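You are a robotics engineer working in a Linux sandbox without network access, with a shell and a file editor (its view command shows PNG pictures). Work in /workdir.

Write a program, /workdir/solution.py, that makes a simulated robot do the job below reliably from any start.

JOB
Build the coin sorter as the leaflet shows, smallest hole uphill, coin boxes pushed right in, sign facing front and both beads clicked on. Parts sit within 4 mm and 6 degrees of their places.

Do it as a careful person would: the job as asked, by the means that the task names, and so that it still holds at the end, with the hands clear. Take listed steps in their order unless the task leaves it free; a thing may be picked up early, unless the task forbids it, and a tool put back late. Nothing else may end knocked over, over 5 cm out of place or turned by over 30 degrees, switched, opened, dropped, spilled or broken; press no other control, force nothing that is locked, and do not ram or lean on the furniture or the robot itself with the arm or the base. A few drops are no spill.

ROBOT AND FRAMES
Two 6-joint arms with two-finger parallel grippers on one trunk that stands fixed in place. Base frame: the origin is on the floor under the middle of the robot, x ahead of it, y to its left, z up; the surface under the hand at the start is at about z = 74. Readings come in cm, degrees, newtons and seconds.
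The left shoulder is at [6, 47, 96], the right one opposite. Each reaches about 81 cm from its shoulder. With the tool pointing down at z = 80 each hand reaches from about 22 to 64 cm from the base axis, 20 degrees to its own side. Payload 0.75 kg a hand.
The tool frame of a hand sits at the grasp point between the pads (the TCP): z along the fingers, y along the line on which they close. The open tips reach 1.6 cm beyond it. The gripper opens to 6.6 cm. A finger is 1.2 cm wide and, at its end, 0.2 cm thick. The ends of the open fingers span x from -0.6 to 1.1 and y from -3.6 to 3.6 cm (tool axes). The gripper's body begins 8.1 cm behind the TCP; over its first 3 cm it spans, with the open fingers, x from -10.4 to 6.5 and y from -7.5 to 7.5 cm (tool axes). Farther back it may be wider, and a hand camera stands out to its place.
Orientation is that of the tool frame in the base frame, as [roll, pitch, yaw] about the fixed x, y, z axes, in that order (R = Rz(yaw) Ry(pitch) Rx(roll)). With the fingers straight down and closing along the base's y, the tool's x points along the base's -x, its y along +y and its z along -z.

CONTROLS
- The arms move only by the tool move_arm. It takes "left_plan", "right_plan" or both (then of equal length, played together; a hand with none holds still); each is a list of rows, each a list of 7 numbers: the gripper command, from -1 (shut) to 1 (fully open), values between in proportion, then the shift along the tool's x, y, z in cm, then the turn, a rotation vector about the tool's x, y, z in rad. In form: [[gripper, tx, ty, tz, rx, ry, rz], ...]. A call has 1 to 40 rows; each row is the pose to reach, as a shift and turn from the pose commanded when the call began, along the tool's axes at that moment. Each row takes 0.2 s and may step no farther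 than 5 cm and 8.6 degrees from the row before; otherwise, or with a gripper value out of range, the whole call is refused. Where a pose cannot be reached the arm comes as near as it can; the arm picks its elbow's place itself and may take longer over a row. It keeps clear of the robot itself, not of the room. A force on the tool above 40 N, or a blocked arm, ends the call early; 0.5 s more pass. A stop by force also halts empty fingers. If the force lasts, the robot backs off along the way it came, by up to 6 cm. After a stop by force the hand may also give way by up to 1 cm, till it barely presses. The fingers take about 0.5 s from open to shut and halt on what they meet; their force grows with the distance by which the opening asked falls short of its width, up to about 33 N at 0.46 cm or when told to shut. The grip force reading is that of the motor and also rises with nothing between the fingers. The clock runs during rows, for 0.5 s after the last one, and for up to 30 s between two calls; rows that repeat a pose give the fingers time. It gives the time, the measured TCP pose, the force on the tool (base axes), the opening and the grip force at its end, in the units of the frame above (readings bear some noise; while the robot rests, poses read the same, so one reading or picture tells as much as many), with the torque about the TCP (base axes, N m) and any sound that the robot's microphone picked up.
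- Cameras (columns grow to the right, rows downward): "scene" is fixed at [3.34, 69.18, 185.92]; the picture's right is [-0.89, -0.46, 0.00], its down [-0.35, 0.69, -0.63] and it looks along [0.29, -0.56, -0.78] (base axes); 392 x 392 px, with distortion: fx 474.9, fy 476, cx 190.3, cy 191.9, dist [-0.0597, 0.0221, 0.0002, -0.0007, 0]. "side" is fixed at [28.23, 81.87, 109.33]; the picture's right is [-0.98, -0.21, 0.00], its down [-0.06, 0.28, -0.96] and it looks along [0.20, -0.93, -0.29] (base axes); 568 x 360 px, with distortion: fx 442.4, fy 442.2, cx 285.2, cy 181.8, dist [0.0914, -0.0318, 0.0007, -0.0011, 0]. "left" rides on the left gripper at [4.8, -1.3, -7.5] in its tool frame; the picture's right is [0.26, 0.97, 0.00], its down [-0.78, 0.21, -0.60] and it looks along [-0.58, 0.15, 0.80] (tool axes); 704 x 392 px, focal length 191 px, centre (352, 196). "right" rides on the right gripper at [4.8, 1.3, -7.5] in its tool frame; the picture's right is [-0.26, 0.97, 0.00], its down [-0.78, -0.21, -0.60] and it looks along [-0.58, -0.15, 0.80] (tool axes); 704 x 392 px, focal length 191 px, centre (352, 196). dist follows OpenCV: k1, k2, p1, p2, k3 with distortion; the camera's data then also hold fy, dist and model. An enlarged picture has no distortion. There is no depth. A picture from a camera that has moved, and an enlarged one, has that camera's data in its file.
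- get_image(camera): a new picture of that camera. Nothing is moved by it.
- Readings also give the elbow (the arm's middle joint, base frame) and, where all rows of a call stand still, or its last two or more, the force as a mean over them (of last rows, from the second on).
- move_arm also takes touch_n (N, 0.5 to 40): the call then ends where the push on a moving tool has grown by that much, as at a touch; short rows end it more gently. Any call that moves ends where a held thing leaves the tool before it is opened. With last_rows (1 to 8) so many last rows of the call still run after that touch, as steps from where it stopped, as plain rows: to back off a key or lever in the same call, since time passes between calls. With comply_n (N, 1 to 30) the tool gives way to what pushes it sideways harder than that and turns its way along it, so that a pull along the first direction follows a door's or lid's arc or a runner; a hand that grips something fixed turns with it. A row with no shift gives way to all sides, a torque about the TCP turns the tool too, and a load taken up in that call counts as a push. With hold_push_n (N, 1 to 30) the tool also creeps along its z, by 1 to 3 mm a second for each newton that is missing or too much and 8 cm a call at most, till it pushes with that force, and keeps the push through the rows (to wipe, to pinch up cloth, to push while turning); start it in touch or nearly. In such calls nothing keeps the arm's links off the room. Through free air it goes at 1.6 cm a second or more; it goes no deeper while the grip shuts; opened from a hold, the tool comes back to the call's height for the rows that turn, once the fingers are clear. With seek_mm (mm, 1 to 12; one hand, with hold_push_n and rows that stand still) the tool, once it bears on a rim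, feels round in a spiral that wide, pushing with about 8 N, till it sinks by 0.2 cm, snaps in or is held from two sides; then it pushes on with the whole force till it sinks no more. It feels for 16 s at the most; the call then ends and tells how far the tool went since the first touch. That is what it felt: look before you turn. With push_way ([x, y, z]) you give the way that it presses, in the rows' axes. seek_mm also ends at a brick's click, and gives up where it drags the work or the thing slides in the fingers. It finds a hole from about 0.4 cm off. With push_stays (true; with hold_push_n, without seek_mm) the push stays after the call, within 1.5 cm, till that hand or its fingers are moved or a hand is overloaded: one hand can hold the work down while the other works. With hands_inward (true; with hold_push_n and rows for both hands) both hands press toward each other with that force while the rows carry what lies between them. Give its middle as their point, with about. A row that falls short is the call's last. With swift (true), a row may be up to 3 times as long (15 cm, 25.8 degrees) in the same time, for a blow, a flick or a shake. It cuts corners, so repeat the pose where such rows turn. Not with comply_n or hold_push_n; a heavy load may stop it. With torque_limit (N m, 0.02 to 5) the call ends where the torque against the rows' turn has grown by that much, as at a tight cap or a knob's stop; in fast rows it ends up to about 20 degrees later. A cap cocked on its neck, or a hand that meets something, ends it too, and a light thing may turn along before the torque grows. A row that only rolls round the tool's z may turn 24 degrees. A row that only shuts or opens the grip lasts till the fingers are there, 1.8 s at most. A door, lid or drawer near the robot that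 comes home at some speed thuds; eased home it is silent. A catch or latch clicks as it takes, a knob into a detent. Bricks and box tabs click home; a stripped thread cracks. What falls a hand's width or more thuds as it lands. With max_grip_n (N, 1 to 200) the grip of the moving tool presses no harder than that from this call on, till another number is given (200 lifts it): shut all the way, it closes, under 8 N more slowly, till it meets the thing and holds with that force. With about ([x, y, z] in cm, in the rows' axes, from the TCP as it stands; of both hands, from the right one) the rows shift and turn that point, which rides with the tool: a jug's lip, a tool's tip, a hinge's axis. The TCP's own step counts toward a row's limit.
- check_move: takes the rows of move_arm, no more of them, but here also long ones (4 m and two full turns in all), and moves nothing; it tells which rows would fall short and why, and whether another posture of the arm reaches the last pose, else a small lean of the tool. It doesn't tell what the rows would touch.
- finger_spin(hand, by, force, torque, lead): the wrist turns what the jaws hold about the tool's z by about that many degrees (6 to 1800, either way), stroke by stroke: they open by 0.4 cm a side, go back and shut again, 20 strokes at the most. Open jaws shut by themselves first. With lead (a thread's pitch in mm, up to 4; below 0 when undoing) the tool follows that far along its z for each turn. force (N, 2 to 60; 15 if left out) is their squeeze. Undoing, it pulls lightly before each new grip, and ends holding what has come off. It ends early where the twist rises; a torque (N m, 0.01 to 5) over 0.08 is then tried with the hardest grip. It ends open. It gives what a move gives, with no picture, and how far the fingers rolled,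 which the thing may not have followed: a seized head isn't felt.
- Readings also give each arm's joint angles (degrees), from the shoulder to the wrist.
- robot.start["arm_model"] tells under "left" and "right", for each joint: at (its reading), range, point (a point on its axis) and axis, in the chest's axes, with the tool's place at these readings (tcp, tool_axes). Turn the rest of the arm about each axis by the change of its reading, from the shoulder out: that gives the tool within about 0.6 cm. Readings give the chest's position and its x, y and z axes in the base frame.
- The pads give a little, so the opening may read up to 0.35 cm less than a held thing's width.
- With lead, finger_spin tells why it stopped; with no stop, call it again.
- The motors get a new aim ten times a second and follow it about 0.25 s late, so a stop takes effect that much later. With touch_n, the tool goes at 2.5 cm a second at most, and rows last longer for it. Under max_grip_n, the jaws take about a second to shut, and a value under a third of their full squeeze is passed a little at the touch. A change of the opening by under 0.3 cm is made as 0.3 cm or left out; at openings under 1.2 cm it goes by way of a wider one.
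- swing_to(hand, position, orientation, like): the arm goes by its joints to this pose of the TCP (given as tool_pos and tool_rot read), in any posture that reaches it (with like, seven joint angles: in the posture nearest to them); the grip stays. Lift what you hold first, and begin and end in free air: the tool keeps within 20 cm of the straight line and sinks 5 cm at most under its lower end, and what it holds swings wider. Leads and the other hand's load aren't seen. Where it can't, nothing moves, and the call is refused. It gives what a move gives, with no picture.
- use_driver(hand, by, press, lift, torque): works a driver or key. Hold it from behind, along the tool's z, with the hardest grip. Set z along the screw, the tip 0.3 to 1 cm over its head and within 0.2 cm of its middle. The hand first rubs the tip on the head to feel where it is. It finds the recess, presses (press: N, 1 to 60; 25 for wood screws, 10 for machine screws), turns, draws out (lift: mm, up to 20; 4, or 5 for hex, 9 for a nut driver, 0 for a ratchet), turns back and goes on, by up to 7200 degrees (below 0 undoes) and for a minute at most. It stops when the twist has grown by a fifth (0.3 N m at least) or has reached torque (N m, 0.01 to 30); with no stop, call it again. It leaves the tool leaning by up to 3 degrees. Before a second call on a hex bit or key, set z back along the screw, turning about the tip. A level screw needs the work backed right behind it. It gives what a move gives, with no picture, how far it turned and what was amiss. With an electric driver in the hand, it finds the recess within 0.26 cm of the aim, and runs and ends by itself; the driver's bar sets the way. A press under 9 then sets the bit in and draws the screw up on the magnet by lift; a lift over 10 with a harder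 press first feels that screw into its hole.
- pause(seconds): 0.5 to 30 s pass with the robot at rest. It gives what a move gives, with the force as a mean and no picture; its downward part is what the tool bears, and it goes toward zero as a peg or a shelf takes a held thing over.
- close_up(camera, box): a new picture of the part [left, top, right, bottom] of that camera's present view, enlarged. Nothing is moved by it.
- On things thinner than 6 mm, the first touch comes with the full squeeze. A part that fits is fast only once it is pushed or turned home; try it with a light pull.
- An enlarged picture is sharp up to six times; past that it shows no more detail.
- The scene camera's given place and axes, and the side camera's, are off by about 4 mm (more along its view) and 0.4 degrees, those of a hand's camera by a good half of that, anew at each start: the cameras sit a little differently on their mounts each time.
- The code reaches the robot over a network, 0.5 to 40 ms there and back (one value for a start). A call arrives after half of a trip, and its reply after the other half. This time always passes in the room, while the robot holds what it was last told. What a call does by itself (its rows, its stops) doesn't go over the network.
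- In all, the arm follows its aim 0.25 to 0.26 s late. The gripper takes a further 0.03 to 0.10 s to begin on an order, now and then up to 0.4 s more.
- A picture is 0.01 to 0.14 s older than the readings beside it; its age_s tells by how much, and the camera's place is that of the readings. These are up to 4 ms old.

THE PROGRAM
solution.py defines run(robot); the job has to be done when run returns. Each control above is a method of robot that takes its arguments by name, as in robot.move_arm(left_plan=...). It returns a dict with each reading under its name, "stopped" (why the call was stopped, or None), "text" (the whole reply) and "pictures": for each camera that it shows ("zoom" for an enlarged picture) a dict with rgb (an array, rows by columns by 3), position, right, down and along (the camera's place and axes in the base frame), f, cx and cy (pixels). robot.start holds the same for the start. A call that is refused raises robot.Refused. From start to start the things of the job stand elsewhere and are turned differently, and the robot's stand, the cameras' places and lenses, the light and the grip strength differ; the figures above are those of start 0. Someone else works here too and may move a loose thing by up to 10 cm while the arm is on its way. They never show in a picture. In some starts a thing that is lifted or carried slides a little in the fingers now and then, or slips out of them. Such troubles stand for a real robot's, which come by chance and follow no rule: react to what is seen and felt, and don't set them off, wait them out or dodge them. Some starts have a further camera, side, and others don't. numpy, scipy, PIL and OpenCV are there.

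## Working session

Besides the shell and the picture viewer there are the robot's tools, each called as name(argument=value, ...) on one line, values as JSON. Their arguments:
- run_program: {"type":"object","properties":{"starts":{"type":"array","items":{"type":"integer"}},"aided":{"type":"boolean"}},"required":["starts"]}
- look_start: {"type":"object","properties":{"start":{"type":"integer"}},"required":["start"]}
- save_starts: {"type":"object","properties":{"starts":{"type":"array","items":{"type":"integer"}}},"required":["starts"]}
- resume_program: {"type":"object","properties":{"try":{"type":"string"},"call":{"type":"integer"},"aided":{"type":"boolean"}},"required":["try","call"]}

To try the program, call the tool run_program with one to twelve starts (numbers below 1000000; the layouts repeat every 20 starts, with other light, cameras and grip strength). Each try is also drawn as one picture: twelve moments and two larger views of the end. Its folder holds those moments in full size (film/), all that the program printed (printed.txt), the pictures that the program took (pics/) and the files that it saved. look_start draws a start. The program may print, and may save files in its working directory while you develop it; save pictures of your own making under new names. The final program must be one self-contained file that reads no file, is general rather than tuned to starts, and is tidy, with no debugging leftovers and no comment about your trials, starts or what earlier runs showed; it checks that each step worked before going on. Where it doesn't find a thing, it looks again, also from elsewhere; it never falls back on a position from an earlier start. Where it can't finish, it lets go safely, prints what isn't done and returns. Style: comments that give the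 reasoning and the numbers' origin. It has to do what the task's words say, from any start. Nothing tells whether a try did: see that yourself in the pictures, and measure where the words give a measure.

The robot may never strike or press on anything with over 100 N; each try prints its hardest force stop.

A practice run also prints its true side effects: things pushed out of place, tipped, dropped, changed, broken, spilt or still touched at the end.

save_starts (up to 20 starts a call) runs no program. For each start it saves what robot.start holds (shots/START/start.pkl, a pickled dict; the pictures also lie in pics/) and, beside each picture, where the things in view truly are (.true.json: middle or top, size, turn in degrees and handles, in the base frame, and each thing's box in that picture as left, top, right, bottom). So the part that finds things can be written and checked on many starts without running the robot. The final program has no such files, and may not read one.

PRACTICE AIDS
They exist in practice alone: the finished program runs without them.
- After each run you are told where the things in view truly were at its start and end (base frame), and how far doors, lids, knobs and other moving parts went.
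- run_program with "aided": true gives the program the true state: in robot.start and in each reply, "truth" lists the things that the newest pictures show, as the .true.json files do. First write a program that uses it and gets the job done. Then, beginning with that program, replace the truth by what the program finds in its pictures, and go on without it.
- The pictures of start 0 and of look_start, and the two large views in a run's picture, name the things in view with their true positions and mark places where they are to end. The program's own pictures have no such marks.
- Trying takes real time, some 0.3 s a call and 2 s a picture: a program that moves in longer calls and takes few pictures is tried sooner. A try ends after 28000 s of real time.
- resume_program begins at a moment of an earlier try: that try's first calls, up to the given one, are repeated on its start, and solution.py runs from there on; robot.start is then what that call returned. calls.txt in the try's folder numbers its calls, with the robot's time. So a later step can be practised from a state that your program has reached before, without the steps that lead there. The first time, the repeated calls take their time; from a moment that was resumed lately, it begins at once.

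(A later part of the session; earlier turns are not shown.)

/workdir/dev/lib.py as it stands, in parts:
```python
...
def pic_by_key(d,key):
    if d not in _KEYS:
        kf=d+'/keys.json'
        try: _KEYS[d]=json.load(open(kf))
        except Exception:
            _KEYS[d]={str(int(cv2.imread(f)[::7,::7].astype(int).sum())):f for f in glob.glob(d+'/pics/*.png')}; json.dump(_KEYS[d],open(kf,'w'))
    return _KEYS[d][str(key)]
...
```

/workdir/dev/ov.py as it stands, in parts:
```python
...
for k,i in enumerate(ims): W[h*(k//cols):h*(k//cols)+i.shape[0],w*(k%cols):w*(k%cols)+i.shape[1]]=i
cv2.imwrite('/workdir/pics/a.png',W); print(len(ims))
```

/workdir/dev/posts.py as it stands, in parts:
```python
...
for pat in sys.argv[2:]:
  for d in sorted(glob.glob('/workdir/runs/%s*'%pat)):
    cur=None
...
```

run_program(starts=[20,21,22,23,24,25,26,27,28,29,30,32])

```text
start 20: the program ran to its end; ended at 2426 s after 1381 calls; force stops 0; side effects: none; picture: runs/047_start20/film.png
truly, at the start (base frame, cm): stop wall middle [38.4, -37.6, 77.7], turned -85.0 degrees; upright rib middle [56.0, 18.7, 81.0], turned -90.0 degrees; upright rib middle [56.0, 33.7, 80.5], turned -90.0 degrees; upright rib middle [56.0, 13.7, 80.1], turned -90.0 degrees; upright rib middle [56.0, 23.7, 79.6], turned -90.0 degrees; upright rib middle [56.0, 28.7, 79.6], turned -90.0 degrees; holed ramp middle [32.9, -38.2, 75.6], turned -85.0 degrees; side rail middle [53.7, -36.2, 80.0], turned -85.0 degrees; side rail middle [49.0, -36.7, 80.0], turned -85.0 degrees; coin slot block middle [33.2, 29.7, 75.6], turned 0.0 degrees; coin box middle [43.7, 20.3, 76.1], turned -90.0 degrees; coin box middle [43.7, 33.9, 76.1], turned -90.0 degrees; coin box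 middle [43.7, 13.5, 76.1], turned -90.0 degrees; coin box middle [43.7, 27.1, 76.1], turned -90.0 degrees; sign post middle [58.4, -30.8, 84.1], turned -85.0 degrees; sign post middle [59.3, -40.7, 84.1], turned -85.0 degrees
truly, at the end (base frame, cm): stop wall middle [53.6, -6.0, 77.5], turned -90.0 degrees; upright rib middle [48.6, 4.5, 80.8], turned -90.0 degrees; upright rib middle [48.5, -0.8, 80.3], turned -90.0 degrees; upright rib middle [48.5, -5.9, 79.9], turned -90.0 degrees; upright rib middle [48.5, -11.1, 79.4], turned -90.0 degrees; upright rib middle [48.4, -16.4, 79.4], turned -90.0 degrees; holed ramp middle [48.5, -4.4, 85.2], turned -90.0 degrees; side rail middle [45.6, -5.1, 84.9], turned -90.0 degrees; side rail middle [51.4, -5.1, 84.9], turned -90.0 degrees; coin slot block middle [48.6, 4.7, 90.0], turned 90.0 degrees; coin box middle [47.9, 1.8, 77.4], turned -90.0 degrees; coin box middle [47.9, -3.4, 77.4], turned -90.0 degrees; coin box middle [47.8, -8.5, 77.4], turned -90.0 degrees; coin box middle [47.8, -13.8, 77.4], turned -90.0 degrees; sign post middle [55.4, -13.5, 85.4], turned -135.0 degrees; sign post middle [55.5, 1.5, 85.4], turned -75.0 degrees
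The coin sorter is built.

start 21: the program ran to its end; ended at 2465 s after 1395 calls; force stops 0; side effects: none; picture: runs/047_start21/film.png
truly, at the start (base frame, cm): stop wall middle [47.6, -36.7, 77.7], turned -93.0 degrees; upright rib middle [66.0, 18.7, 81.0], turned -90.0 degrees; upright rib middle [66.0, 33.7, 80.5], turned -90.0 degrees; upright rib middle [66.0, 13.7, 80.1], turned -90.0 degrees; upright rib middle [66.0, 23.7, 79.6], turned -90.0 degrees; upright rib middle [66.0, 28.7, 79.6], turned -90.0 degrees; holed ramp middle [42.1, -36.4, 75.6], turned -93.0 degrees; side rail middle [63.0, -37.5, 80.0], turned -93.0 degrees; side rail middle [58.2, -37.3, 80.0], turned -93.0 degrees; coin slot block middle [43.2, 29.7, 75.6], turned 0.0 degrees; coin box middle [53.7, 20.3, 76.1], turned -90.0 degrees; coin box middle [53.7, 33.9, 76.1], turned -90.0 degrees; coin box middle [53.7, 13.5, 76.1], turned -90.0 degrees; coin box middle [53.7, 27.1, 76.1], turned -90.0 degrees; sign post middle [68.4, -32.8, 84.1], turned -93.0 degrees; sign post middle [67.8, -42.8, 84.1], turned -93.0 degrees
truly, at the end (base frame, cm): stop wall middle [54.1, -6.1, 77.5], turned -92.0 degrees; upright rib middle [49.3, 4.4, 80.8], turned -91.0 degrees; upright rib middle [49.2, -0.8, 80.3], turned -92.0 degrees; upright rib middle [49.1, -6.0, 79.9], turned -92.0 degrees; upright rib middle [48.9, -11.2, 79.5], turned -91.0 degrees; upright rib middle [48.8, -16.5, 79.4], turned -91.0 degrees; holed ramp middle [49.1, -4.5, 85.2], turned -91.0 degrees; side rail middle [46.1, -5.1, 84.9], turned -92.0 degrees; side rail middle [51.9, -5.2, 84.9], turned -92.0 degrees; coin slot block middle [49.3, 4.6, 90.0], turned 89.0 degrees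; coin box middle [48.6, 1.7, 77.4], turned -92.0 degrees; coin box middle [48.5, -3.5, 77.4], turned -92.0 degrees; coin box middle [48.3, -8.6, 77.4], turned -92.0 degrees; coin box middle [48.1, -13.8, 77.4], turned -91.0 degrees; sign post middle [55.8, -13.7, 85.4], turned -137.0 degrees; sign post middle [56.1, 1.3, 85.4], turned -75.0 degrees
Mishap: the board is not where it was.
The coin sorter is built.

start 22: the program ran to its end; ended at 2344 s after 1329 calls; force stops 0; side effects: none; picture: runs/047_start22/film.png
truly, at the start (base frame, cm): stop wall middle [38.0, -35.7, 77.7], turned -90.0 degrees; upright rib middle [56.0, 18.7, 81.0], turned -90.0 degrees; upright rib middle [56.0, 33.7, 80.5], turned -90.0 degrees; upright rib middle [56.0, 13.7, 80.1], turned -90.0 degrees; upright rib middle [56.0, 23.7, 79.6], turned -90.0 degrees; upright rib middle [56.0, 28.7, 79.6], turned -90.0 degrees; holed ramp middle [32.5, -35.7, 75.6], turned -90.0 degrees; side rail middle [53.4, -35.7, 80.0], turned -90.0 degrees; side rail middle [48.6, -35.7, 80.0], turned -90.0 degrees; coin slot block middle [33.2, 29.7, 75.6], turned 0.0 degrees; coin box middle [43.7, 20.3, 76.1], turned -90.0 degrees; coin box middle [43.7, 33.9, 76.1], turned -90.0 degrees; coin box middle [43.7, 13.5, 76.1], turned -90.0 degrees; coin box middle [43.7, 27.1, 76.1], turned -90.0 degrees; sign post middle [58.5, -30.7, 84.1], turned -90.0 degrees; sign post middle [58.5, -40.7, 84.1], turned -90.0 degrees
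truly, at the end (base frame, cm): stop wall middle [53.5, -6.0, 77.5], turned -90.0 degrees; upright rib middle [48.4, 4.4, 80.8], turned -90.0 degrees; upright rib middle [48.5, -0.8, 80.3], turned -89.0 degrees; upright rib middle [48.5, -6.0, 79.9], turned -90.0 degrees; upright rib middle [48.4, -11.2, 79.4], turned -90.0 degrees; upright rib middle [48.4, -16.5, 79.4], turned -90.0 degrees; holed ramp middle [48.5, -4.5, 85.2], turned -90.0 degrees; side rail middle [45.5, -5.2, 84.9], turned -90.0 degrees; side rail middle [51.3, -5.1, 84.9], turned -90.0 degrees; coin slot block middle [48.5, 4.6, 90.0], turned -90.0 degrees; coin box middle [47.8, 1.7, 77.4], turned -90.0 degrees; coin box middle [47.8, -3.5, 77.4], turned -90.0 degrees; coin box middle [47.8, -8.7, 77.4], turned -90.0 degrees; coin box middle [47.8, -13.8, 77.4], turned -90.0 degrees; sign post middle [55.3, -13.5, 85.4], turned -148.0 degrees; sign post middle [55.3, 1.5, 85.4], turned -90.0 degrees
Mishap: the blue box is not where it was.
The coin sorter is built.

start 23: the program ran to its end; ended at 2560 s after 1438 calls; force stops 0; side effects: none; picture: runs/047_start23/film.png
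truly, at the start (base frame, cm): stop wall middle [48.0, -35.7, 77.7], turned -90.0 degrees; upright rib middle [66.0, 18.7, 81.0], turned -90.0 degrees; upright rib middle [66.0, 33.7, 80.5], turned -90.0 degrees; upright rib middle [66.0, 13.7, 80.1], turned -90.0 degrees; upright rib middle [66.0, 23.7, 79.6], turned -90.0 degrees; upright rib middle [66.0, 28.7, 79.6], turned -90.0 degrees; holed ramp middle [42.5, -35.7, 75.6], turned -90.0 degrees; side rail middle [63.4, -35.7, 80.0], turned -90.0 degrees; side rail middle [58.6, -35.7, 80.0], turned -90.0 degrees; coin slot block middle [43.2, 29.7, 75.6], turned 0.0 degrees; coin box middle [53.7, 20.3, 76.1], turned -90.0 degrees; coin box middle [53.7, 33.9, 76.1], turned -90.0 degrees; coin box middle [53.7, 13.5, 76.1], turned -90.0 degrees; coin box middle [53.7, 27.1, 76.1], turned -90.0 degrees; sign post middle [68.5, -30.7, 84.1], turned -90.0 degrees; sign post middle [68.5, -40.7, 84.1], turned -90.0 degrees
truly, at the end (base frame, cm): stop wall middle [54.4, -8.7, 77.5], turned -91.0 degrees; upright rib middle [49.6, 1.8, 80.8], turned -91.0 degrees; upright rib middle [49.5, -3.4, 80.3], turned -92.0 degrees; upright rib middle [49.4, -8.5, 79.9], turned -91.0 degrees; upright rib middle [49.2, -13.7, 79.4], turned -92.0 degrees; upright rib middle [49.0, -19.0, 79.4], turned -92.0 degrees; holed ramp middle [49.4, -7.0, 85.2], turned -92.0 degrees; side rail middle [46.5, -7.6, 84.9], turned -92.0 degrees; side rail middle [52.3, -7.8, 84.9], turned -92.0 degrees; coin slot block middle [49.8, 1.9, 90.0], turned 88.0 degrees; coin box middle [48.9, -0.8, 77.4], turned -91.0 degrees; coin box middle [48.8, -6.1, 77.4], turned -91.0 degrees; coin box middle [48.6, -11.1, 77.4], turned -91.0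 degrees; coin box middle [48.5, -16.3, 77.4], turned -92.0 degrees; sign post middle [56.0, -16.2, 85.4], turned -77.0 degrees; sign post middle [56.4, -1.2, 85.4], turned -77.0 degrees
The coin sorter is built.

start 24: the program ran to its end; ended at 2596 s after 1485 calls; force stops 0; side effects: none; picture: runs/047_start24/film.png
truly, at the start (base frame, cm): stop wall middle [43.0, -35.7, 77.7], turned -90.0 degrees; upright rib middle [61.0, 18.7, 81.0], turned -90.0 degrees; upright rib middle [61.0, 33.7, 80.5], turned -90.0 degrees; upright rib middle [61.0, 13.7, 80.1], turned -90.0 degrees; upright rib middle [61.0, 23.7, 79.6], turned -90.0 degrees; upright rib middle [61.0, 28.7, 79.6], turned -90.0 degrees; holed ramp middle [37.5, -35.7, 75.6], turned -90.0 degrees; side rail middle [58.4, -35.7, 80.0], turned -90.0 degrees; side rail middle [53.6, -35.7, 80.0], turned -90.0 degrees; coin slot block middle [38.2, 29.7, 75.6], turned 0.0 degrees; coin box middle [48.7, 20.3, 76.1], turned -90.0 degrees; coin box middle [48.7, 33.9, 76.1], turned -90.0 degrees; coin box middle [48.7, 13.5, 76.1], turned -90.0 degrees; coin box middle [48.7, 27.1, 76.1], turned -90.0 degrees; sign post middle [63.5, -30.7, 84.1], turned -90.0 degrees; sign post middle [63.5, -40.7, 84.1], turned -90.0 degrees
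truly, at the end (base frame, cm): stop wall middle [53.6, -6.5, 77.5], turned -92.0 degrees; upright rib middle [48.9, 4.1, 80.8], turned -92.0 degrees; upright rib middle [48.7, -1.1, 80.3], turned -92.0 degrees; upright rib middle [48.6, -6.3, 79.9], turned -92.0 degrees; upright rib middle [48.4, -11.5, 79.4], turned -92.0 degrees; upright rib middle [48.2, -16.7, 79.4], turned -92.0 degrees; holed ramp middle [48.6, -4.8, 85.2], turned -92.0 degrees; side rail middle [45.7, -5.4, 84.9], turned -92.0 degrees; side rail middle [51.5, -5.5, 84.9], turned -92.0 degrees; coin slot block middle [49.0, 4.3, 90.0], turned -92.0 degrees; coin box middle [48.2, 1.4, 77.4], turned -92.0 degrees; coin box middle [48.0, -3.8, 77.4], turned -92.0 degrees; coin box middle [47.8, -8.9, 77.4], turned -92.0 degrees; coin box middle [47.6, -14.1, 77.4], turned -92.0 degrees; sign post middle [55.1, -14.0, 85.4], turned -137.0 degrees; sign post middle [55.7, 1.0, 85.4], turned -92.0 degrees
Mishap: the board is not where it was.
The coin sorter is built.

start 25: the program ran to its end; ended at 2353 s after 1323 calls; force stops 0; side effects: none; picture: runs/047_start25/film.png
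truly, at the start (base frame, cm): stop wall middle [33.2, -42.7, 77.7], turned -87.0 degrees; upright rib middle [51.0, 13.7, 81.0], turned -90.0 degrees; upright rib middle [51.0, 28.7, 80.5], turned -90.0 degrees; upright rib middle [51.0, 8.7, 80.1], turned -90.0 degrees; upright rib middle [51.0, 18.7, 79.6], turned -90.0 degrees; upright rib middle [51.0, 23.7, 79.6], turned -90.0 degrees; holed ramp middle [27.7, -43.0, 75.6], turned -87.0 degrees; side rail middle [48.6, -41.9, 80.0], turned -87.0 degrees; side rail middle [43.8, -42.1, 80.0], turned -87.0 degrees; coin slot block middle [28.2, 24.7, 75.6], turned 0.0 degrees; coin box middle [38.7, 15.3, 76.1], turned -90.0 degrees; coin box middle [38.7, 28.9, 76.1], turned -90.0 degrees; coin box middle [38.7, 8.5, 76.1], turned -90.0 degrees; coin box middle [38.7, 22.1, 76.1], turned -90.0 degrees; sign post middle [53.4, -36.6, 84.1], turned -87.0 degrees; sign post middle [53.9, -46.6, 84.1], turned -87.0 degrees
truly, at the end (base frame, cm): stop wall middle [52.0, -10.8, 77.5], turned -87.0 degrees; upright rib middle [46.3, -0.7, 80.8], turned -87.0 degrees; upright rib middle [46.7, -5.9, 80.3], turned -86.0 degrees; upright rib middle [46.9, -11.1, 79.9], turned -87.0 degrees; upright rib middle [47.3, -16.3, 79.4], turned -86.0 degrees; upright rib middle [47.5, -21.5, 79.4], turned -87.0 degrees; holed ramp middle [46.9, -9.6, 85.2], turned -87.0 degrees; side rail middle [44.0, -10.4, 84.9], turned -87.0 degrees; side rail middle [49.8, -10.1, 84.9], turned -87.0 degrees; coin slot block middle [46.4, -0.5, 90.0], turned 94.0 degrees; coin box middle [45.8, -3.5, 77.4], turned -86.0 degrees; coin box middle [46.1, -8.6, 77.4], turned -87.0 degrees; coin box middle [46.4, -13.8, 77.4], turned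 -87.0 degrees; coin box middle [46.7, -19.0, 77.4], turned -87.0 degrees; sign post middle [54.3, -18.2, 85.4], turned -132.0 degrees; sign post middle [53.4, -3.2, 85.4], turned -57.0 degrees
The coin sorter is built.

start 26: the program ran to its end; ended at 2252 s after 1280 calls; force stops 0; side effects: none; picture: runs/047_start26/film.png
truly, at the start (base frame, cm): stop wall middle [38.0, -35.7, 77.7], turned -90.0 degrees; upright rib middle [56.0, 18.7, 81.0], turned -90.0 degrees; upright rib middle [56.0, 33.7, 80.5], turned -90.0 degrees; upright rib middle [56.0, 13.7, 80.1], turned -90.0 degrees; upright rib middle [56.0, 23.7, 79.6], turned -90.0 degrees; upright rib middle [56.0, 28.7, 79.6], turned -90.0 degrees; holed ramp middle [32.5, -35.7, 75.6], turned -90.0 degrees; side rail middle [53.4, -35.7, 80.0], turned -90.0 degrees; side rail middle [48.6, -35.7, 80.0], turned -90.0 degrees; coin slot block middle [33.2, 29.7, 75.6], turned 0.0 degrees; coin box middle [43.7, 20.3, 76.1], turned -90.0 degrees; coin box middle [43.7, 33.9, 76.1], turned -90.0 degrees; coin box middle [43.7, 13.5, 76.1], turned -90.0 degrees; coin box middle [43.7, 27.1, 76.1], turned -90.0 degrees; sign post middle [58.5, -30.7, 84.1], turned -90.0 degrees; sign post middle [58.5, -40.7, 84.1], turned -90.0 degrees
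truly, at the end (base frame, cm): stop wall middle [53.6, -6.0, 77.5], turned -90.0 degrees; upright rib middle [48.4, 4.4, 80.8], turned -90.0 degrees; upright rib middle [48.5, -0.8, 80.3], turned -89.0 degrees; upright rib middle [48.5, -6.0, 79.9], turned -89.0 degrees; upright rib middle [48.5, -11.2, 79.4], turned -89.0 degrees; upright rib middle [48.5, -16.5, 79.4], turned -90.0 degrees; holed ramp middle [48.5, -4.5, 85.2], turned -90.0 degrees; side rail middle [45.6, -5.2, 84.9], turned -90.0 degrees; side rail middle [51.4, -5.2, 84.9], turned -90.0 degrees; coin slot block middle [48.4, 4.5, 90.0], turned 91.0 degrees; coin box middle [47.8, 1.7, 77.4], turned -89.0 degrees; coin box middle [47.8, -3.5, 77.4], turned -89.0 degrees; coin box middle [47.9, -8.6, 77.4], turned -89.0 degrees; coin box middle [47.9, -13.8, 77.4], turned -90.0 degrees; sign post middle [55.4, -13.5, 85.4], turned -133.0 degrees; sign post middle [55.3, 1.5, 85.4], turned -90.0 degrees
Mishap: the board is not where it was.
The coin sorter is built.

start 27: the program ran to its end; ended at 2653 s after 1496 calls; force stops 0; side effects: none; picture: runs/047_start27/film.png
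truly, at the start (base frame, cm): stop wall middle [38.0, -35.7, 77.7], turned -90.0 degrees; upright rib middle [56.0, 18.7, 81.0], turned -90.0 degrees; upright rib middle [56.0, 33.7, 80.5], turned -90.0 degrees; upright rib middle [56.0, 13.7, 80.1], turned -90.0 degrees; upright rib middle [56.0, 23.7, 79.6], turned -90.0 degrees; upright rib middle [56.0, 28.7, 79.6], turned -90.0 degrees; holed ramp middle [32.5, -35.7, 75.6], turned -90.0 degrees; side rail middle [53.4, -35.7, 80.0], turned -90.0 degrees; side rail middle [48.6, -35.7, 80.0], turned -90.0 degrees; coin slot block middle [33.2, 29.7, 75.6], turned 0.0 degrees; coin box middle [43.7, 20.3, 76.1], turned -90.0 degrees; coin box middle [43.7, 33.9, 76.1], turned -90.0 degrees; coin box middle [43.7, 13.5, 76.1], turned -90.0 degrees; coin box middle [43.7, 27.1, 76.1], turned -90.0 degrees; sign post middle [58.5, -30.7, 84.1], turned -90.0 degrees; sign post middle [58.5, -40.7, 84.1], turned -90.0 degrees
truly, at the end (base frame, cm): stop wall middle [53.6, -6.0, 77.5], turned -89.0 degrees; upright rib middle [48.3, 4.3, 80.8], turned -89.0 degrees; upright rib middle [48.4, -0.9, 80.3], turned -89.0 degrees; upright rib middle [48.5, -6.1, 79.9], turned -89.0 degrees; upright rib middle [48.6, -11.2, 79.4], turned -89.0 degrees; upright rib middle [48.6, -16.5, 79.4], turned -89.0 degrees; holed ramp middle [48.5, -4.5, 85.2], turned -89.0 degrees; side rail middle [45.6, -5.3, 84.9], turned -89.0 degrees; side rail middle [51.4, -5.2, 84.9], turned -89.0 degrees; coin slot block middle [48.3, 4.6, 90.0], turned 91.0 degrees; coin box middle [47.8, 1.6, 77.4], turned -89.0 degrees; coin box middle [47.8, -3.5, 77.4], turned -89.0 degrees; coin box middle [47.9, -8.7, 77.4], turned -89.0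 degrees; coin box middle [48.0, -13.8, 77.4], turned -89.0 degrees; sign post middle [55.5, -13.5, 85.4], turned -133.0 degrees; sign post middle [55.3, 1.5, 85.4], turned -90.0 degrees
The coin sorter is built.

start 28: the program ran to its end; ended at 2477 s after 1432 calls; force stops 0; side effects: none; picture: runs/047_start28/film.png
truly, at the start (base frame, cm): stop wall middle [43.0, -40.7, 77.7], turned -90.0 degrees; upright rib middle [61.0, 13.7, 81.0], turned -90.0 degrees; upright rib middle [61.0, 28.7, 80.5], turned -90.0 degrees; upright rib middle [61.0, 8.7, 80.1], turned -90.0 degrees; upright rib middle [61.0, 18.7, 79.6], turned -90.0 degrees; upright rib middle [61.0, 23.7, 79.6], turned -90.0 degrees; holed ramp middle [37.5, -40.7, 75.6], turned -90.0 degrees; side rail middle [58.4, -40.7, 80.0], turned -90.0 degrees; side rail middle [53.6, -40.7, 80.0], turned -90.0 degrees; coin slot block middle [38.2, 24.7, 75.6], turned 0.0 degrees; coin box middle [48.7, 15.3, 76.1], turned -90.0 degrees; coin box middle [48.7, 28.9, 76.1], turned -90.0 degrees; coin box middle [48.7, 8.5, 76.1], turned -90.0 degrees; coin box middle [48.7, 22.1, 76.1], turned -90.0 degrees; sign post middle [63.5, -35.7, 84.1], turned -90.0 degrees; sign post middle [63.5, -45.7, 84.1], turned -90.0 degrees
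truly, at the end (base frame, cm): stop wall middle [53.7, -11.2, 77.5], turned -90.0 degrees; upright rib middle [48.7, -0.8, 80.8], turned -91.0 degrees; upright rib middle [48.7, -6.0, 80.3], turned -90.0 degrees; upright rib middle [48.6, -11.1, 79.9], turned -91.0 degrees; upright rib middle [48.6, -16.3, 79.4], turned -90.0 degrees; upright rib middle [48.5, -21.6, 79.4], turned -90.0 degrees; holed ramp middle [48.7, -9.6, 85.2], turned -90.0 degrees; side rail middle [45.7, -10.3, 84.9], turned -90.0 degrees; side rail middle [51.5, -10.3, 84.9], turned -90.0 degrees; coin slot block middle [48.6, -0.6, 90.0], turned 90.0 degrees; coin box middle [48.0, -3.5, 77.4], turned -90.0 degrees; coin box middle [47.9, -8.5, 77.4], turned -90.0 degrees; coin box middle [47.9, -13.7, 77.4], turned -91.0 degrees; coin box middle [47.9, -18.9, 77.4], turned -91.0 degrees; sign post middle [55.5, -18.7, 85.4], turned -135.0 degrees; sign post middle [55.5, -3.7, 85.4], turned -58.0 degrees
The coin sorter is built.

start 29: the program ran to its end; ended at 2666 s after 1532 calls; force stops 0; side effects: none; picture: runs/047_start29/film.png
truly, at the start (base frame, cm): stop wall middle [33.0, -45.7, 77.7], turned -90.0 degrees; upright rib middle [50.9, 8.9, 81.0], turned -88.0 degrees; upright rib middle [50.5, 23.9, 80.5], turned -88.0 degrees; upright rib middle [51.1, 3.9, 80.1], turned -88.0 degrees; upright rib middle [50.8, 13.9, 79.6], turned -88.0 degrees; upright rib middle [50.6, 18.9, 79.6], turned -88.0 degrees; holed ramp middle [27.5, -45.7, 75.6], turned -90.0 degrees; side rail middle [48.4, -45.7, 80.0], turned -90.0 degrees; side rail middle [43.6, -45.7, 80.0], turned -90.0 degrees; coin slot block middle [27.8, 19.1, 75.6], turned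 2.0 degrees; coin box middle [38.6, 10.1, 76.1], turned -88.0 degrees; coin box middle [38.2, 23.7, 76.1], turned -88.0 degrees; coin box middle [38.8, 3.3, 76.1], turned -88.0 degrees; coin box middle [38.4, 16.9, 76.1], turned -88.0 degrees; sign post middle [53.5, -40.7, 84.1], turned -90.0 degrees; sign post middle [53.5, -50.7, 84.1], turned -90.0 degrees
truly, at the end (base frame, cm): stop wall middle [52.1, -15.8, 77.5], turned -90.0 degrees; upright rib middle [47.1, -5.4, 80.8], turned -90.0 degrees; upright rib middle [47.1, -10.6, 80.3], turned -91.0 degrees; upright rib middle [47.0, -15.8, 79.9], turned -89.0 degrees; upright rib middle [47.0, -21.0, 79.4], turned -90.0 degrees; upright rib middle [47.0, -26.3, 79.4], turned -90.0 degrees; holed ramp middle [47.0, -14.3, 85.2], turned -90.0 degrees; side rail middle [44.1, -15.0, 84.9], turned -90.0 degrees; side rail middle [49.9, -15.0, 84.9], turned -90.0 degrees; coin slot block middle [47.1, -5.3, 90.0], turned -90.0 degrees; coin box middle [46.4, -8.0, 77.4], turned -91.0 degrees; coin box middle [46.4, -13.2, 77.4], turned -90.0 degrees; coin box middle [46.4, -18.4, 77.4], turned -90.0 degrees; coin box middle [46.3, -23.6, 77.4], turned -90.0 degrees; sign post middle [54.0, -23.3, 85.4], turned -135.0 degrees; sign post middle [54.0, -8.3, 85.4], turned -60.0 degrees
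Mishap: the right arm was stopped: stopped in row 11 (right hand): the held thing left the tool; the commanded pose is now the measured one.
Mishap: the blue box is not where it was.
Mishap: the right arm was stopped: stopped in row 1 (right hand): the held thing left the tool; the commanded pose is now the measured one.
Mishap: the board is not where it was.
The coin sorter is built.

start 30: the program ran to its end; ended at 2507 s after 1412 calls; force stops 0; side effects: none; picture: runs/047_start30/film.png
truly, at the start (base frame, cm): stop wall middle [38.4, -41.5, 77.7], turned -84.0 degrees; upright rib middle [56.0, 13.7, 81.0], turned -90.0 degrees; upright rib middle [56.0, 28.7, 80.5], turned -90.0 degrees; upright rib middle [56.0, 8.7, 80.1], turned -90.0 degrees; upright rib middle [56.0, 18.7, 79.6], turned -90.0 degrees; upright rib middle [56.0, 23.7, 79.6], turned -90.0 degrees; holed ramp middle [32.9, -42.0, 75.6], turned -84.0 degrees; side rail middle [53.7, -40.0, 80.0], turned -84.0 degrees; side rail middle [48.9, -40.4, 80.0], turned -84.0 degrees; coin slot block middle [33.2, 24.7, 75.6], turned 0.0 degrees; coin box middle [43.7, 15.3, 76.1], turned -90.0 degrees; coin box middle [43.7, 28.9, 76.1], turned -90.0 degrees; coin box middle [43.7, 8.5, 76.1], turned -90.0 degrees; coin box middle [43.7, 22.1, 76.1], turned -90.0 degrees; sign post middle [58.3, -34.5, 84.1], turned -84.0 degrees; sign post middle [59.3, -44.4, 84.1], turned -84.0 degrees
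truly, at the end (base frame, cm): stop wall middle [53.6, -11.1, 77.5], turned -90.0 degrees; upright rib middle [48.6, -0.6, 80.8], turned -91.0 degrees; upright rib middle [48.5, -5.8, 80.3], turned -90.0 degrees; upright rib middle [48.5, -11.0, 79.9], turned -90.0 degrees; upright rib middle [48.4, -16.2, 79.4], turned -90.0 degrees; upright rib middle [48.4, -21.4, 79.4], turned -90.0 degrees; holed ramp middle [48.4, -9.5, 85.2], turned -90.0 degrees; side rail middle [45.6, -10.1, 84.9], turned -91.0 degrees; side rail middle [51.4, -10.2, 84.9], turned -91.0 degrees; coin slot block middle [48.6, -0.5, 90.0], turned 90.0 degrees; coin box middle [47.9, -3.3, 77.4], turned -90.0 degrees; coin box middle [47.9, -8.4, 77.4], turned -90.0 degrees; coin box middle [47.8, -13.5, 77.4], turned -90.0 degrees; coin box middle [47.8, -18.8, 77.4], turned -90.0 degrees; sign post middle [55.3, -18.5, 85.4], turned -135.0 degrees; sign post middle [55.4, -3.5, 85.4], turned -89.0 degrees
Mishap: the board is not where it was.
Mishap: the board is not where it was.
The coin sorter is built.

start 32: the program ran to its end; ended at 2727 s after 1510 calls; force stops 0; side effects: none; picture: runs/047_start32/film.png
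truly, at the start (base frame, cm): stop wall middle [32.7, -42.9, 77.7], turned -88.0 degrees; upright rib middle [51.0, 13.7, 81.0], turned -90.0 degrees; upright rib middle [51.0, 28.7, 80.5], turned -90.0 degrees; upright rib middle [51.0, 8.7, 80.1], turned -90.0 degrees; upright rib middle [51.0, 18.7, 79.6], turned -90.0 degrees; upright rib middle [51.0, 23.7, 79.6], turned -90.0 degrees; holed ramp middle [27.2, -43.0, 75.6], turned -88.0 degrees; side rail middle [48.1, -42.4, 80.0], turned -88.0 degrees; side rail middle [43.3, -42.6, 80.0], turned -88.0 degrees; coin slot block middle [28.2, 24.7, 75.6], turned 0.0 degrees; coin box middle [38.7, 15.3, 76.1], turned -90.0 degrees; coin box middle [38.7, 28.9, 76.1], turned -90.0 degrees; coin box middle [38.7, 8.5, 76.1], turned -90.0 degrees; coin box middle [38.7, 22.1, 76.1], turned -90.0 degrees; sign post middle [53.0, -37.3, 84.1], turned -88.0 degrees; sign post middle [53.3, -47.3, 84.1], turned -88.0 degrees
truly, at the end (base frame, cm): stop wall middle [53.1, -11.4, 77.5], turned -92.0 degrees; upright rib middle [48.5, -0.9, 80.8], turned -92.0 degrees; upright rib middle [48.3, -6.1, 80.3], turned -92.0 degrees; upright rib middle [48.0, -11.3, 79.9], turned -92.0 degrees; upright rib middle [47.8, -16.5, 79.4], turned -92.0 degrees; upright rib middle [47.6, -21.7, 79.4], turned -92.0 degrees; holed ramp middle [48.0, -9.7, 85.2], turned -92.0 degrees; side rail middle [45.2, -10.3, 84.9], turned -92.0 degrees; side rail middle [51.0, -10.5, 84.9], turned -92.0 degrees; coin slot block middle [48.5, -0.6, 90.0], turned 88.0 degrees; coin box middle [47.7, -3.5, 77.4], turned -92.0 degrees; coin box middle [47.5, -8.6, 77.4], turned -92.0 degrees; coin box middle [47.2, -14.0, 77.4], turned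 -92.0 degrees; coin box middle [47.1, -19.1, 77.4], turned -92.0 degrees; sign post middle [54.6, -19.0, 85.4], turned -135.0 degrees; sign post middle [55.2, -4.1, 85.4], turned -96.0 degrees
Mishap: the board did not follow the hand.
Mishap: the red box is not where it was.
The coin sorter is built.
```

```bash
cd /workdir; for d in runs/047*; do echo -n "$(stat -c %y $d/log.txt | cut -c12-16) snaps $(grep -c 'heard: snap' $d/log.txt); "; done; echo; python3 dev/s.py 047 | cut -c1-520
```

```text
19:52 snaps 2; 19:54 snaps 2; 19:51 snaps 2; 19:56 snaps 2; 19:57 snaps 2; 19:50 snaps 2; 19:51 snaps 2; 19:56 snaps 2; 19:53 snaps 2; 19:56 snaps 2; 19:54 snaps 2; 19:57 snaps 2; 
047_start20 [1365 clock 2376 cpu 373] rib2L[slide#123(0.3,-0.4,-0)] sigRx3 lefbeaL[The coin sorter is built.]
047_start21 [1381 clock 2420 cpu 399] rib5Rx2 rib4Rx2 sigRx3 rigbeaL[dbt#421, slide#433(0.0,0.0,5), dbt#435, !!the board is not where it was.] lefbeaLx5[dbt#458, dbt#461, The coin sorter is built.]
047_start22 [1315 clock 2300 cpu 372] rib5Lx2 rib4Lx2 rib2L[slide#125(0.3,-0.4,-0)] slobloL[!!the blue box is not where it was.] sigRx2 lefbeaLx2[slide#470(-0.1,-0.1,4), The coin sorter is built.]
047_start23 [1422 clock 2511 cpu 437] lefposRx2 sigRx2 rigbeaL[dbt#444] lefbeaL[The coin sorter is built.]
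047_start24 [1471 clock 2552 cpu 412] rib3Lx2 rib2Lx2[slide#121(0.4,-0.6,-1)] lefposRx3 rigposRx2 sigRx3[dbt#425, !!the board is not where it was.] sigRx3 rigbeaR[dbt#459, dbt#473] lefbeaL[The coin sorter is built.]
047_start25 [1309 clock 2309 cpu 372] rib1L[slide#153(0.1,-0.5,-1)] lefposRx2 sigRx2 lefbeaR[The coin sorter is built.]
047_start26 [1264 clock 2204 cpu 380] rib2L[slide#108(0.3,-0.5,-0)] lefposRx2 sigRx2[dbt#400] lefbeaL[dbt#442, !!the board is not where it was.] lefbeaL[dbt#461, The coin sorter is built.]
047_start27 [1482 clock 2607 cpu 396] stowalRx2 rib5Lx2 rib5Rx2 rib4Rx2 rib3Lx2 rib2L[slide#142(0.3,-0.6,-1)] rib1L[dbt#165] yelboxL[dbt#330] lefposRx6 sigRx3 lefbeaL[The coin sorter is built.]
047_start28 [1416 clock 2429 cpu 398] stowalRx2 rib2L[slide#135(0.2,-0.6,-1)] rib1L[slide#150(0.3,-0.5,-1)] sigRx2 lefbeaR[The coin sorter is built.]
047_start29 [1517 clock 2619 cpu 429] stowalR[slide#32(0.2,0.6,-0)] rib4L[slide#77(0.3,0.5,-1)] rib2Lx2[slide#122(0.3,-0.4,-0)] bacraiR[slide#190(0.3,0.5,0)] froraiR[560 [stopped in row 11 (right hand): the held thing left the tool; the commanded pos, !!the right arm was stopped: stopped in row 11 (right hand): the held thing left the tool; the] bluboxR[!!the blue box is not where it was.] bluboxR[784 [stopped in row 1 (right hand): the held thing left the tool; the commanded pose, !!the right arm was stopped: stop
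047_start30 [1396 clock 2458 cpu 422] rib3Lx2 ramR[dbt#165, !!the board is not where it was.] ramRx2[dbt#178, !!the board is not where it was.] bacraiR[slide#206(0.2,0.7,3)] sigRx3 lefbeaR[dbt#525, The coin sorter is built.]
047_start32 [1494 clock 2678 cpu 414] start[!!the board did not follow the hand.] stowalRx2 rib4Rx2 rib3Rx2 rib2Lx2[slide#161(0.4,-0.6,-1)] ramR[slide#196(0.1,0.6,-0)] bluboxL[!!the red box is not where it was.] redboxL[slide#411(-0.0,0.0,4)] sigRx2 lefbeaR[The coin sorter is built.]
```

View /workdir/runs/047_start29/film.png

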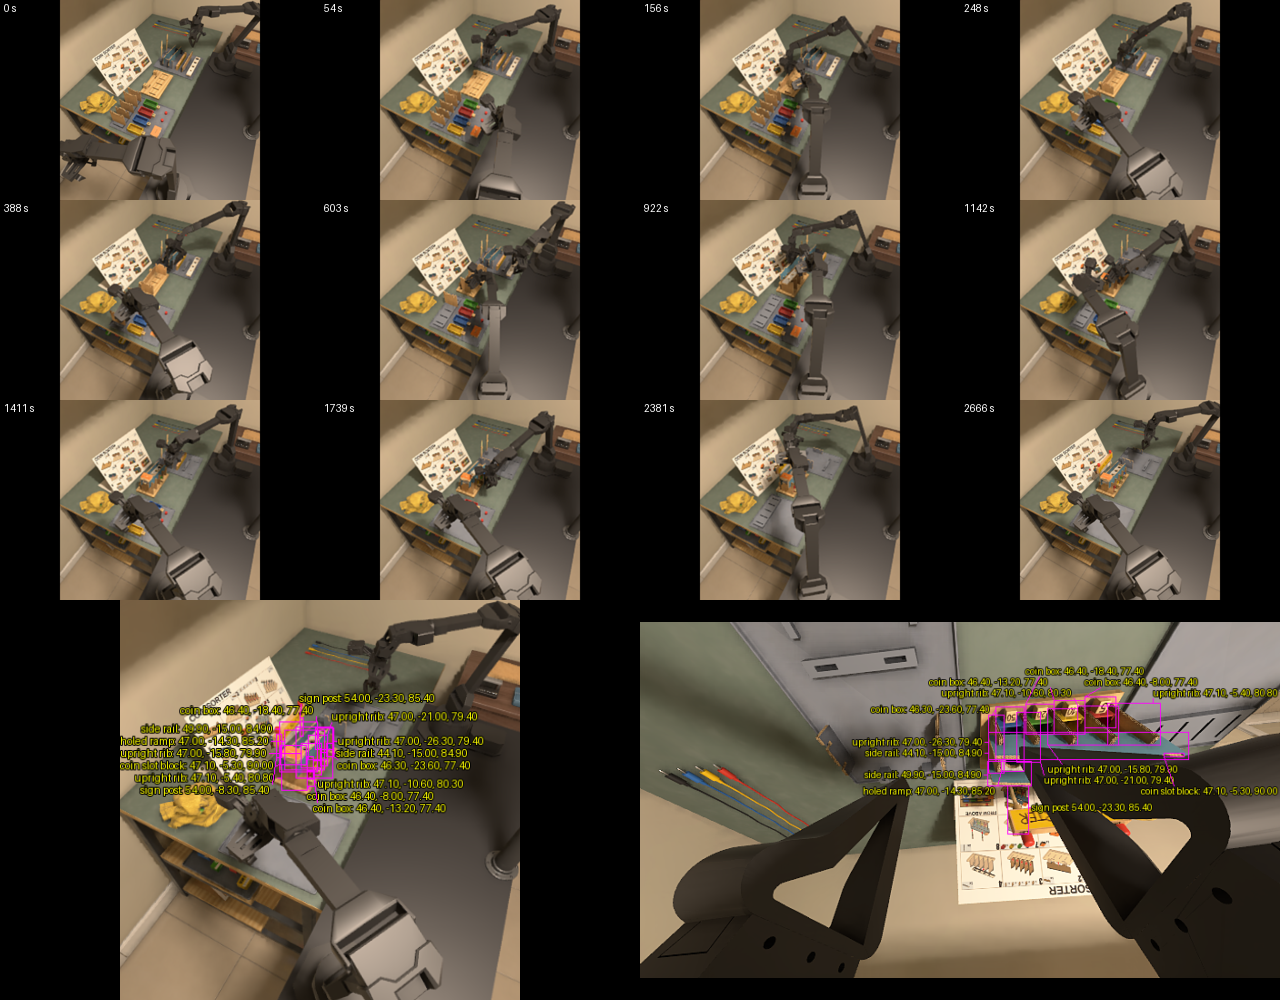

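```bash
cd /workdir; ls runs/047_start29/film runs/047_start29/pics | head -30; ls runs/047_start29/pics | tail -4; ls runs/047_start29 | grep -v "^o[0-9]\|^fit\|^state"; ls start0/pics
```

```text
runs/047_start29/film:
00_0s.png
01_54s.png
02_156s.png
03_248s.png
04_388s.png
05_603s.png
06_922s.png
07_1142s.png
08_1411s.png
09_1739s.png
10_2381s.png
11_2666s.png

runs/047_start29/pics:
000_left.json
000_left.png
000_right.json
000_right.png
000_scene.json
000_scene.png
000_side.json
000_side.png
003_left.json
003_left.png
005_left.json
005_left.png
008_left.json
008_left.png
011_right.json
996_zoom.json
996_zoom.png
997_zoom.json
997_zoom.png
calls.txt
film
film.png
log.txt
moves.txt
pics
printed.txt
solution.py
start.json
000_left.json
000_left.png
000_right.json
000_right.png
000_scene.json
000_scene.png
000_side.json
000_side.png
```

```bash
cd /workdir; cat > dev/ends.py <<'E'
# ends.py RUN [k]: the k-th last picture of each try, upright
import sys,glob,cv2,numpy as np,re
k=int(sys.argv[2]) if len(sys.argv)>2 else 1
tiles=[]
for d in sorted(glob.glob('/workdir/runs/%s*'%sys.argv[1])):
    fs=sorted(glob.glob(d+'/pics/*.png'),key=lambda f:int(f.split('/')[-1].split('_')[0]))
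    im=cv2.imread(fs[-k])[::-1,::-1][:,122:582].copy()
    cv2.putText(im,d.split('_')[-1]+' '+fs[-k].split('/')[-1],(4,16),0,.55,(0,0,0),3); cv2.putText(im,d.split('_')[-1]+' '+fs[-k].split('/')[-1],(4,16),0,.55,(0,255,255))
    tiles.append(im)
while len(tiles)%4: tiles.append(0*tiles[0])
cv2.imwrite('/workdir/pics/a.png',np.vstack([np.hstack(tiles[i:i+4]) for i in range(0,len(tiles),4)]))
E
python3 dev/ends.py 047 1
```

```text
(no output)
```

View /workdir/pics/a.png

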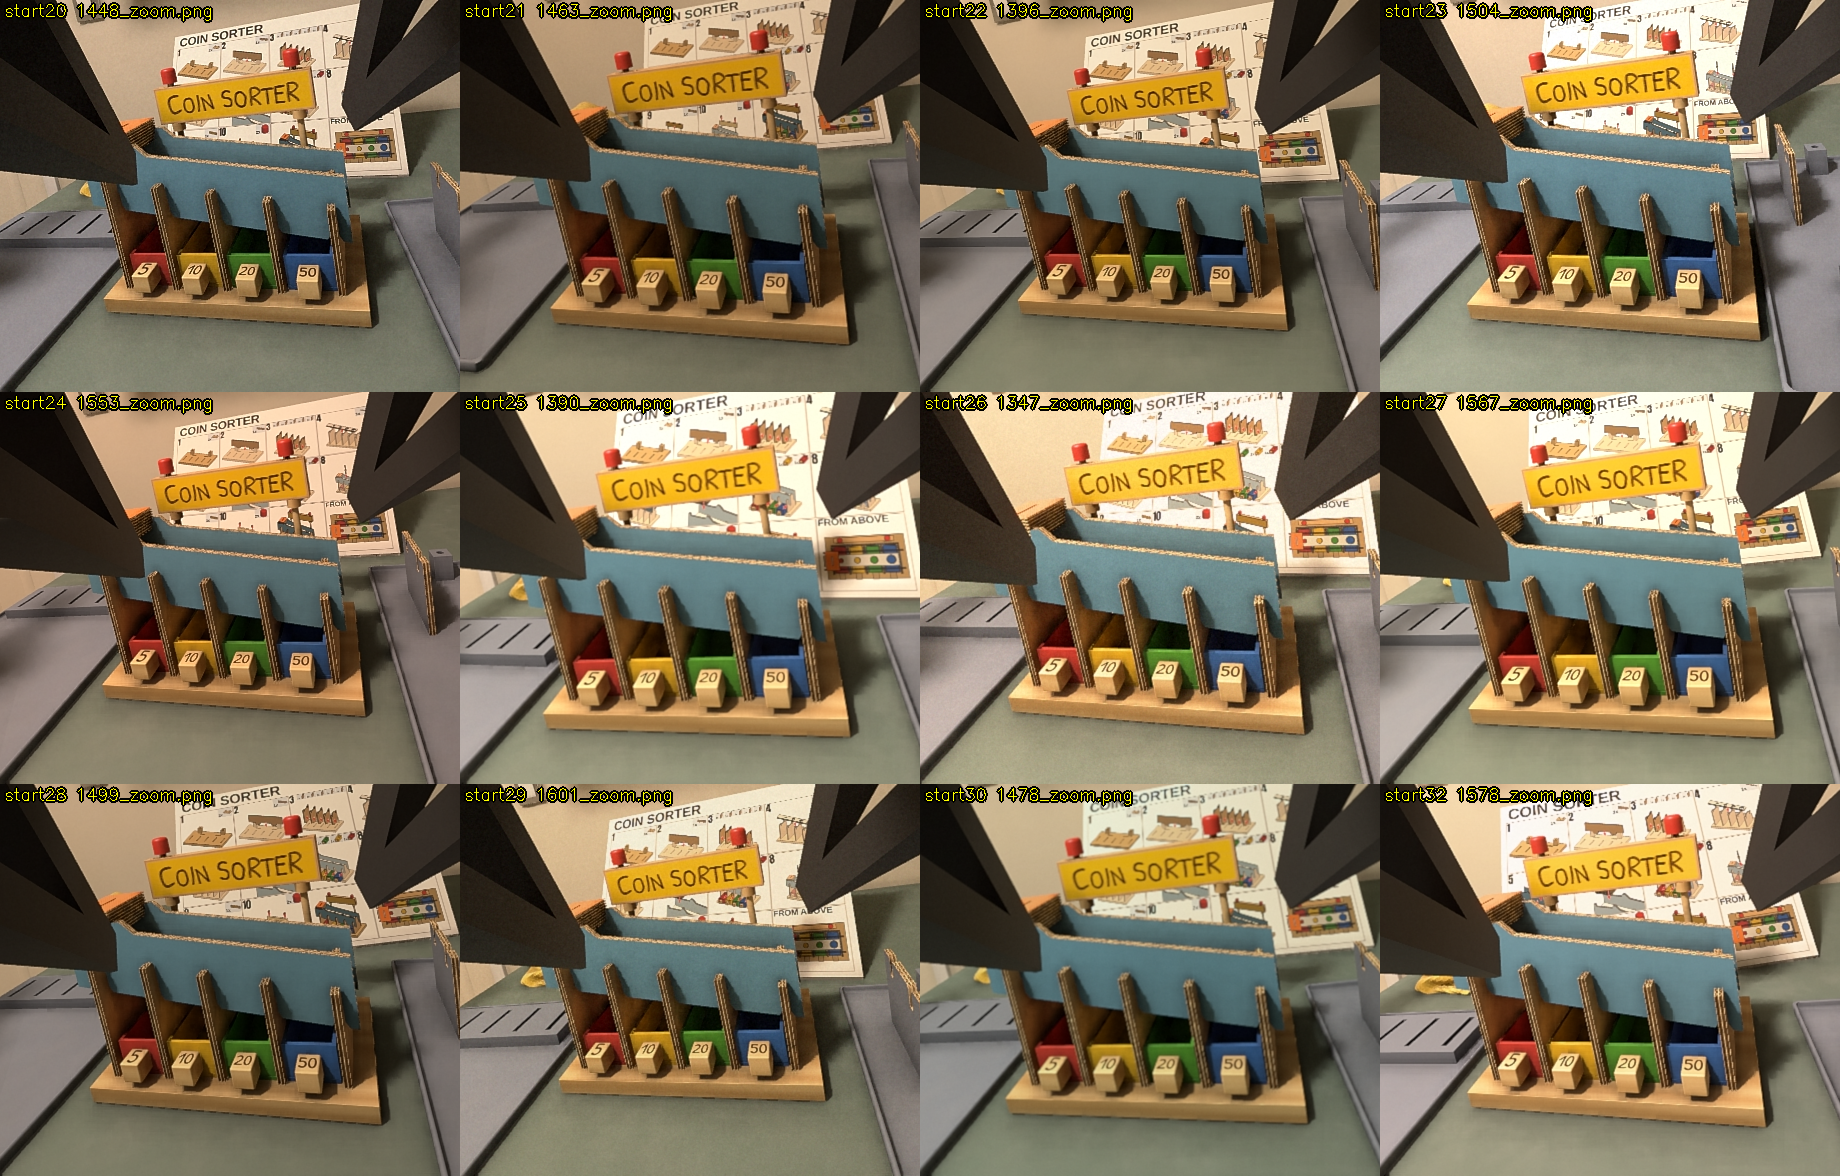

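```bash
cd /workdir; grep -n "Mishap: the right arm" -B9 -A16 runs/047_start29/log.txt | grep -v "  mark\|stock" | cut -c1-200
```

```text
329--- checkpoint 547 clock 954 cpu 115
330-== front rail right lean 20 [ 0.   -7.8   1.67] to [-2.9   0.    7.92]
331-  #200 bearing 0.78/669 right h[ 0.04 -0.17 0.15 -0.69 0.26 0.19] right t[-0.  -0.  0.  0.  -0.  -0.01]
332-  #201 locate front rail 0.78/666 right h[-0.01 -0.04 0.01 -0.14 0.1 -0. ] front r[ 0.03 -0.04 0.  -0.3  0.3 -0.08] front rail 0.82/206
333-  #202 bearing 0.74/602 right h[ 0.01 -0.02 0.02 -0.24 0.01 -0. ] right t[-0.  0.  0.  -0.  -0.  -0.02]
334-  #203 locate front rail 0.76/605 right h[-0.02 -0.09 0.02 -0.47 0.12 -0.12] front r[-0.03 0.03 0.01 -0.05 0.65 0.55] front rail 0.86/185
335-pinch miss [-0.02 -0.04  0.09]
336-opening 0.5
337-   TEXT 560 ['stopped in row 11 (right hand): the held thing left the tool; the commanded pose is now the measured one']
338:Mishap: the right arm was stopped: stopped in row 11 (right hand): the held thing left the tool; the commanded pose is now the measured one.
339-  #204 find right tray 0.80/340 right t[-0.69 0.15 0.  -0.  -0.  0. ] right h[-0.09 -0.01 -0.21 -0.38 1.36 0.12]
341-  #206 again front rail 0.90/371 front r[-0.02 -0.03 0.62 -3.64 0.54 0.05] front rail 0.90/371
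342-== front rail right lean 25 [ 0.   -7.8   1.67] to [-2.9   0.    7.92]
343-  #207 bearing 0.78/704 right h[-0.12 0.44 0.06 0.26 -0.19 -0.01] right t[ 0.06 -0.02 -0.  -0.  0.  0.06]
344-  #208 locate front rail 0.78/706 right h[-0.02 -0.02 -0.  -0.06 0.09 -0.01] front r[ 0.02 0.02 0.01 -0.18 -0.55 -0.02] front rail 0.85/235
345-  #209 bearing 0.78/695 right h[-0.03 0.15 0.02 -0.09 -0.03 -0.03] right t[ 0.05 -0.01 0.  -0.  0.  0.01]
346-  #210 locate front rail 0.80/695 right h[-0.01 0.01 0.  0.04 0.03 -0. ] front r[-0.  -0.01 0.01 -0.28 0.01 -0.01] front rail 0.88/247
347-pinch miss [0.1  0.05 0.06]
348-opening 0.5
349-stations [array([-15.35,  16.52,  19.3 ]), array([ 1.08, 26.38, 16.42])]
350-  #211 bearing 0.77/791 left ha[ 0.02 0.06 0.04 0.13 -0.06 0.14] board[-0.  -0.  0.  0.  -0.  0.01] SWAY 0.03
351-  #212 search front rail 0.88/844 right h[-0.1  0.12 0.03 -0.06 0.37 0.23] pads[-0.03 -0.03 -0.15 -0.01 0.23 -0.07] front rail 0.90/465
352-  #213 work front rail 0.84/1590 right h[-0.02 -0.  0.02 -0.01 0.04 -0.01] pads[ 0.02 -0.02 -0.03 0.03 -0.12 -0.13] front rail 0.90/459
353-  #214 bearing 0.80/843 left ha[-0.01 -0.01 -0.01 -0.04 0.05 0.03] board[ 0.01 0.04 -0.  -0.  -0.  -0.01] SWAY 0.00
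354-  #215 work front rail 0.85/1740 right h[-0.04 0.  0.03 0.06 -0.16 0.01] pads[ 0.  -0.03 0.03 0.11 0.26 0.06] front rail 0.91/504
--
520-  #310 find blue box 330 0.17/7 blue bo[ 5.24 -4.8  0.  0.  0.  -6.82] blue box 0.17/7
521-== blue box right lean 30 [-5.5  0.   1.7] to [ 0.25 -7.8   0.  ]
522-  #311 bearing 0.70/529 right h[-0.  0.18 -0.08 0.65 0.18 0.63] left tr[ 0.  -0.01 -0.  0.  -0.  0.09]
523-  #312 locate blue box 0.75/534 right h[ 0.  -0.  0.01 -0.02 0.06 0.05] blue bo[-0.04 -0.04 0.  -0.25 -0.51 -0.84] blue box 0.82/164
524-  #313 bearing 0.71/494 right h[ 0.03 -0.03 -0.  -0.42 0.09 0.12] left tr[ 0.01 0.01 0.  -0.  -0.  -0.03]
525-  #314 locate blue box 0.73/501 right h[-0.01 0.01 0.02 -0.03 0.06 -0.07] blue bo[-0.03 0.04 -0.05 0.16 0.44 0.14] blue box 0.78/175
526-pinch miss [ 0.06 -0.06  0.12]
527-opening 1.74
528-   TEXT 784 ['stopped in row 1 (right hand): the held thing left the tool; the commanded pose is now the measured one']
529:Mishap: the right arm was stopped: stopped in row 1 (right hand): the held thing left the tool; the commanded pose is now the measured one.
530-  #315 find left tray 0.76/377 left tr[-0.07 -0.03 -0.  -0.  -0.  0.01] left ha[-0.01 0.  -0.03 0.04 0.15 -0.01]
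541-== blue box right lean 30 [-5.5  0.   1.7] to [ 0.25 -7.8   0.  ]
542-  #321 bearing 0.64/567 right h[ 0.01 -0.02 -0.02 0.22 -0.07 -0.04] left tr[ 0.  0.  -0.  0.  0.  0.02]
543-  #322 locate blue box 0.73/574 right h[ 0.  0.02 -0.01 0.14 0.  0.03] blue bo[-0.24 -0.04 0.01 -0.14 -1.04 -0.51] blue box 0.76/203
544-  #323 bearing 0.71/495 right h[ 0.04 -0.04 0.01 -0.29 -0.  0.14] left tr[ 0.01 0.01 0.  -0.  0.  -0.01]
545-  #324 locate blue box 0.74/489 right h[-0.  0.  0.01 0.  0.04 -0.03] blue bo[-0.08 0.02 -0.04 0.23 0.72 -0.05] blue box 0.79/176
```

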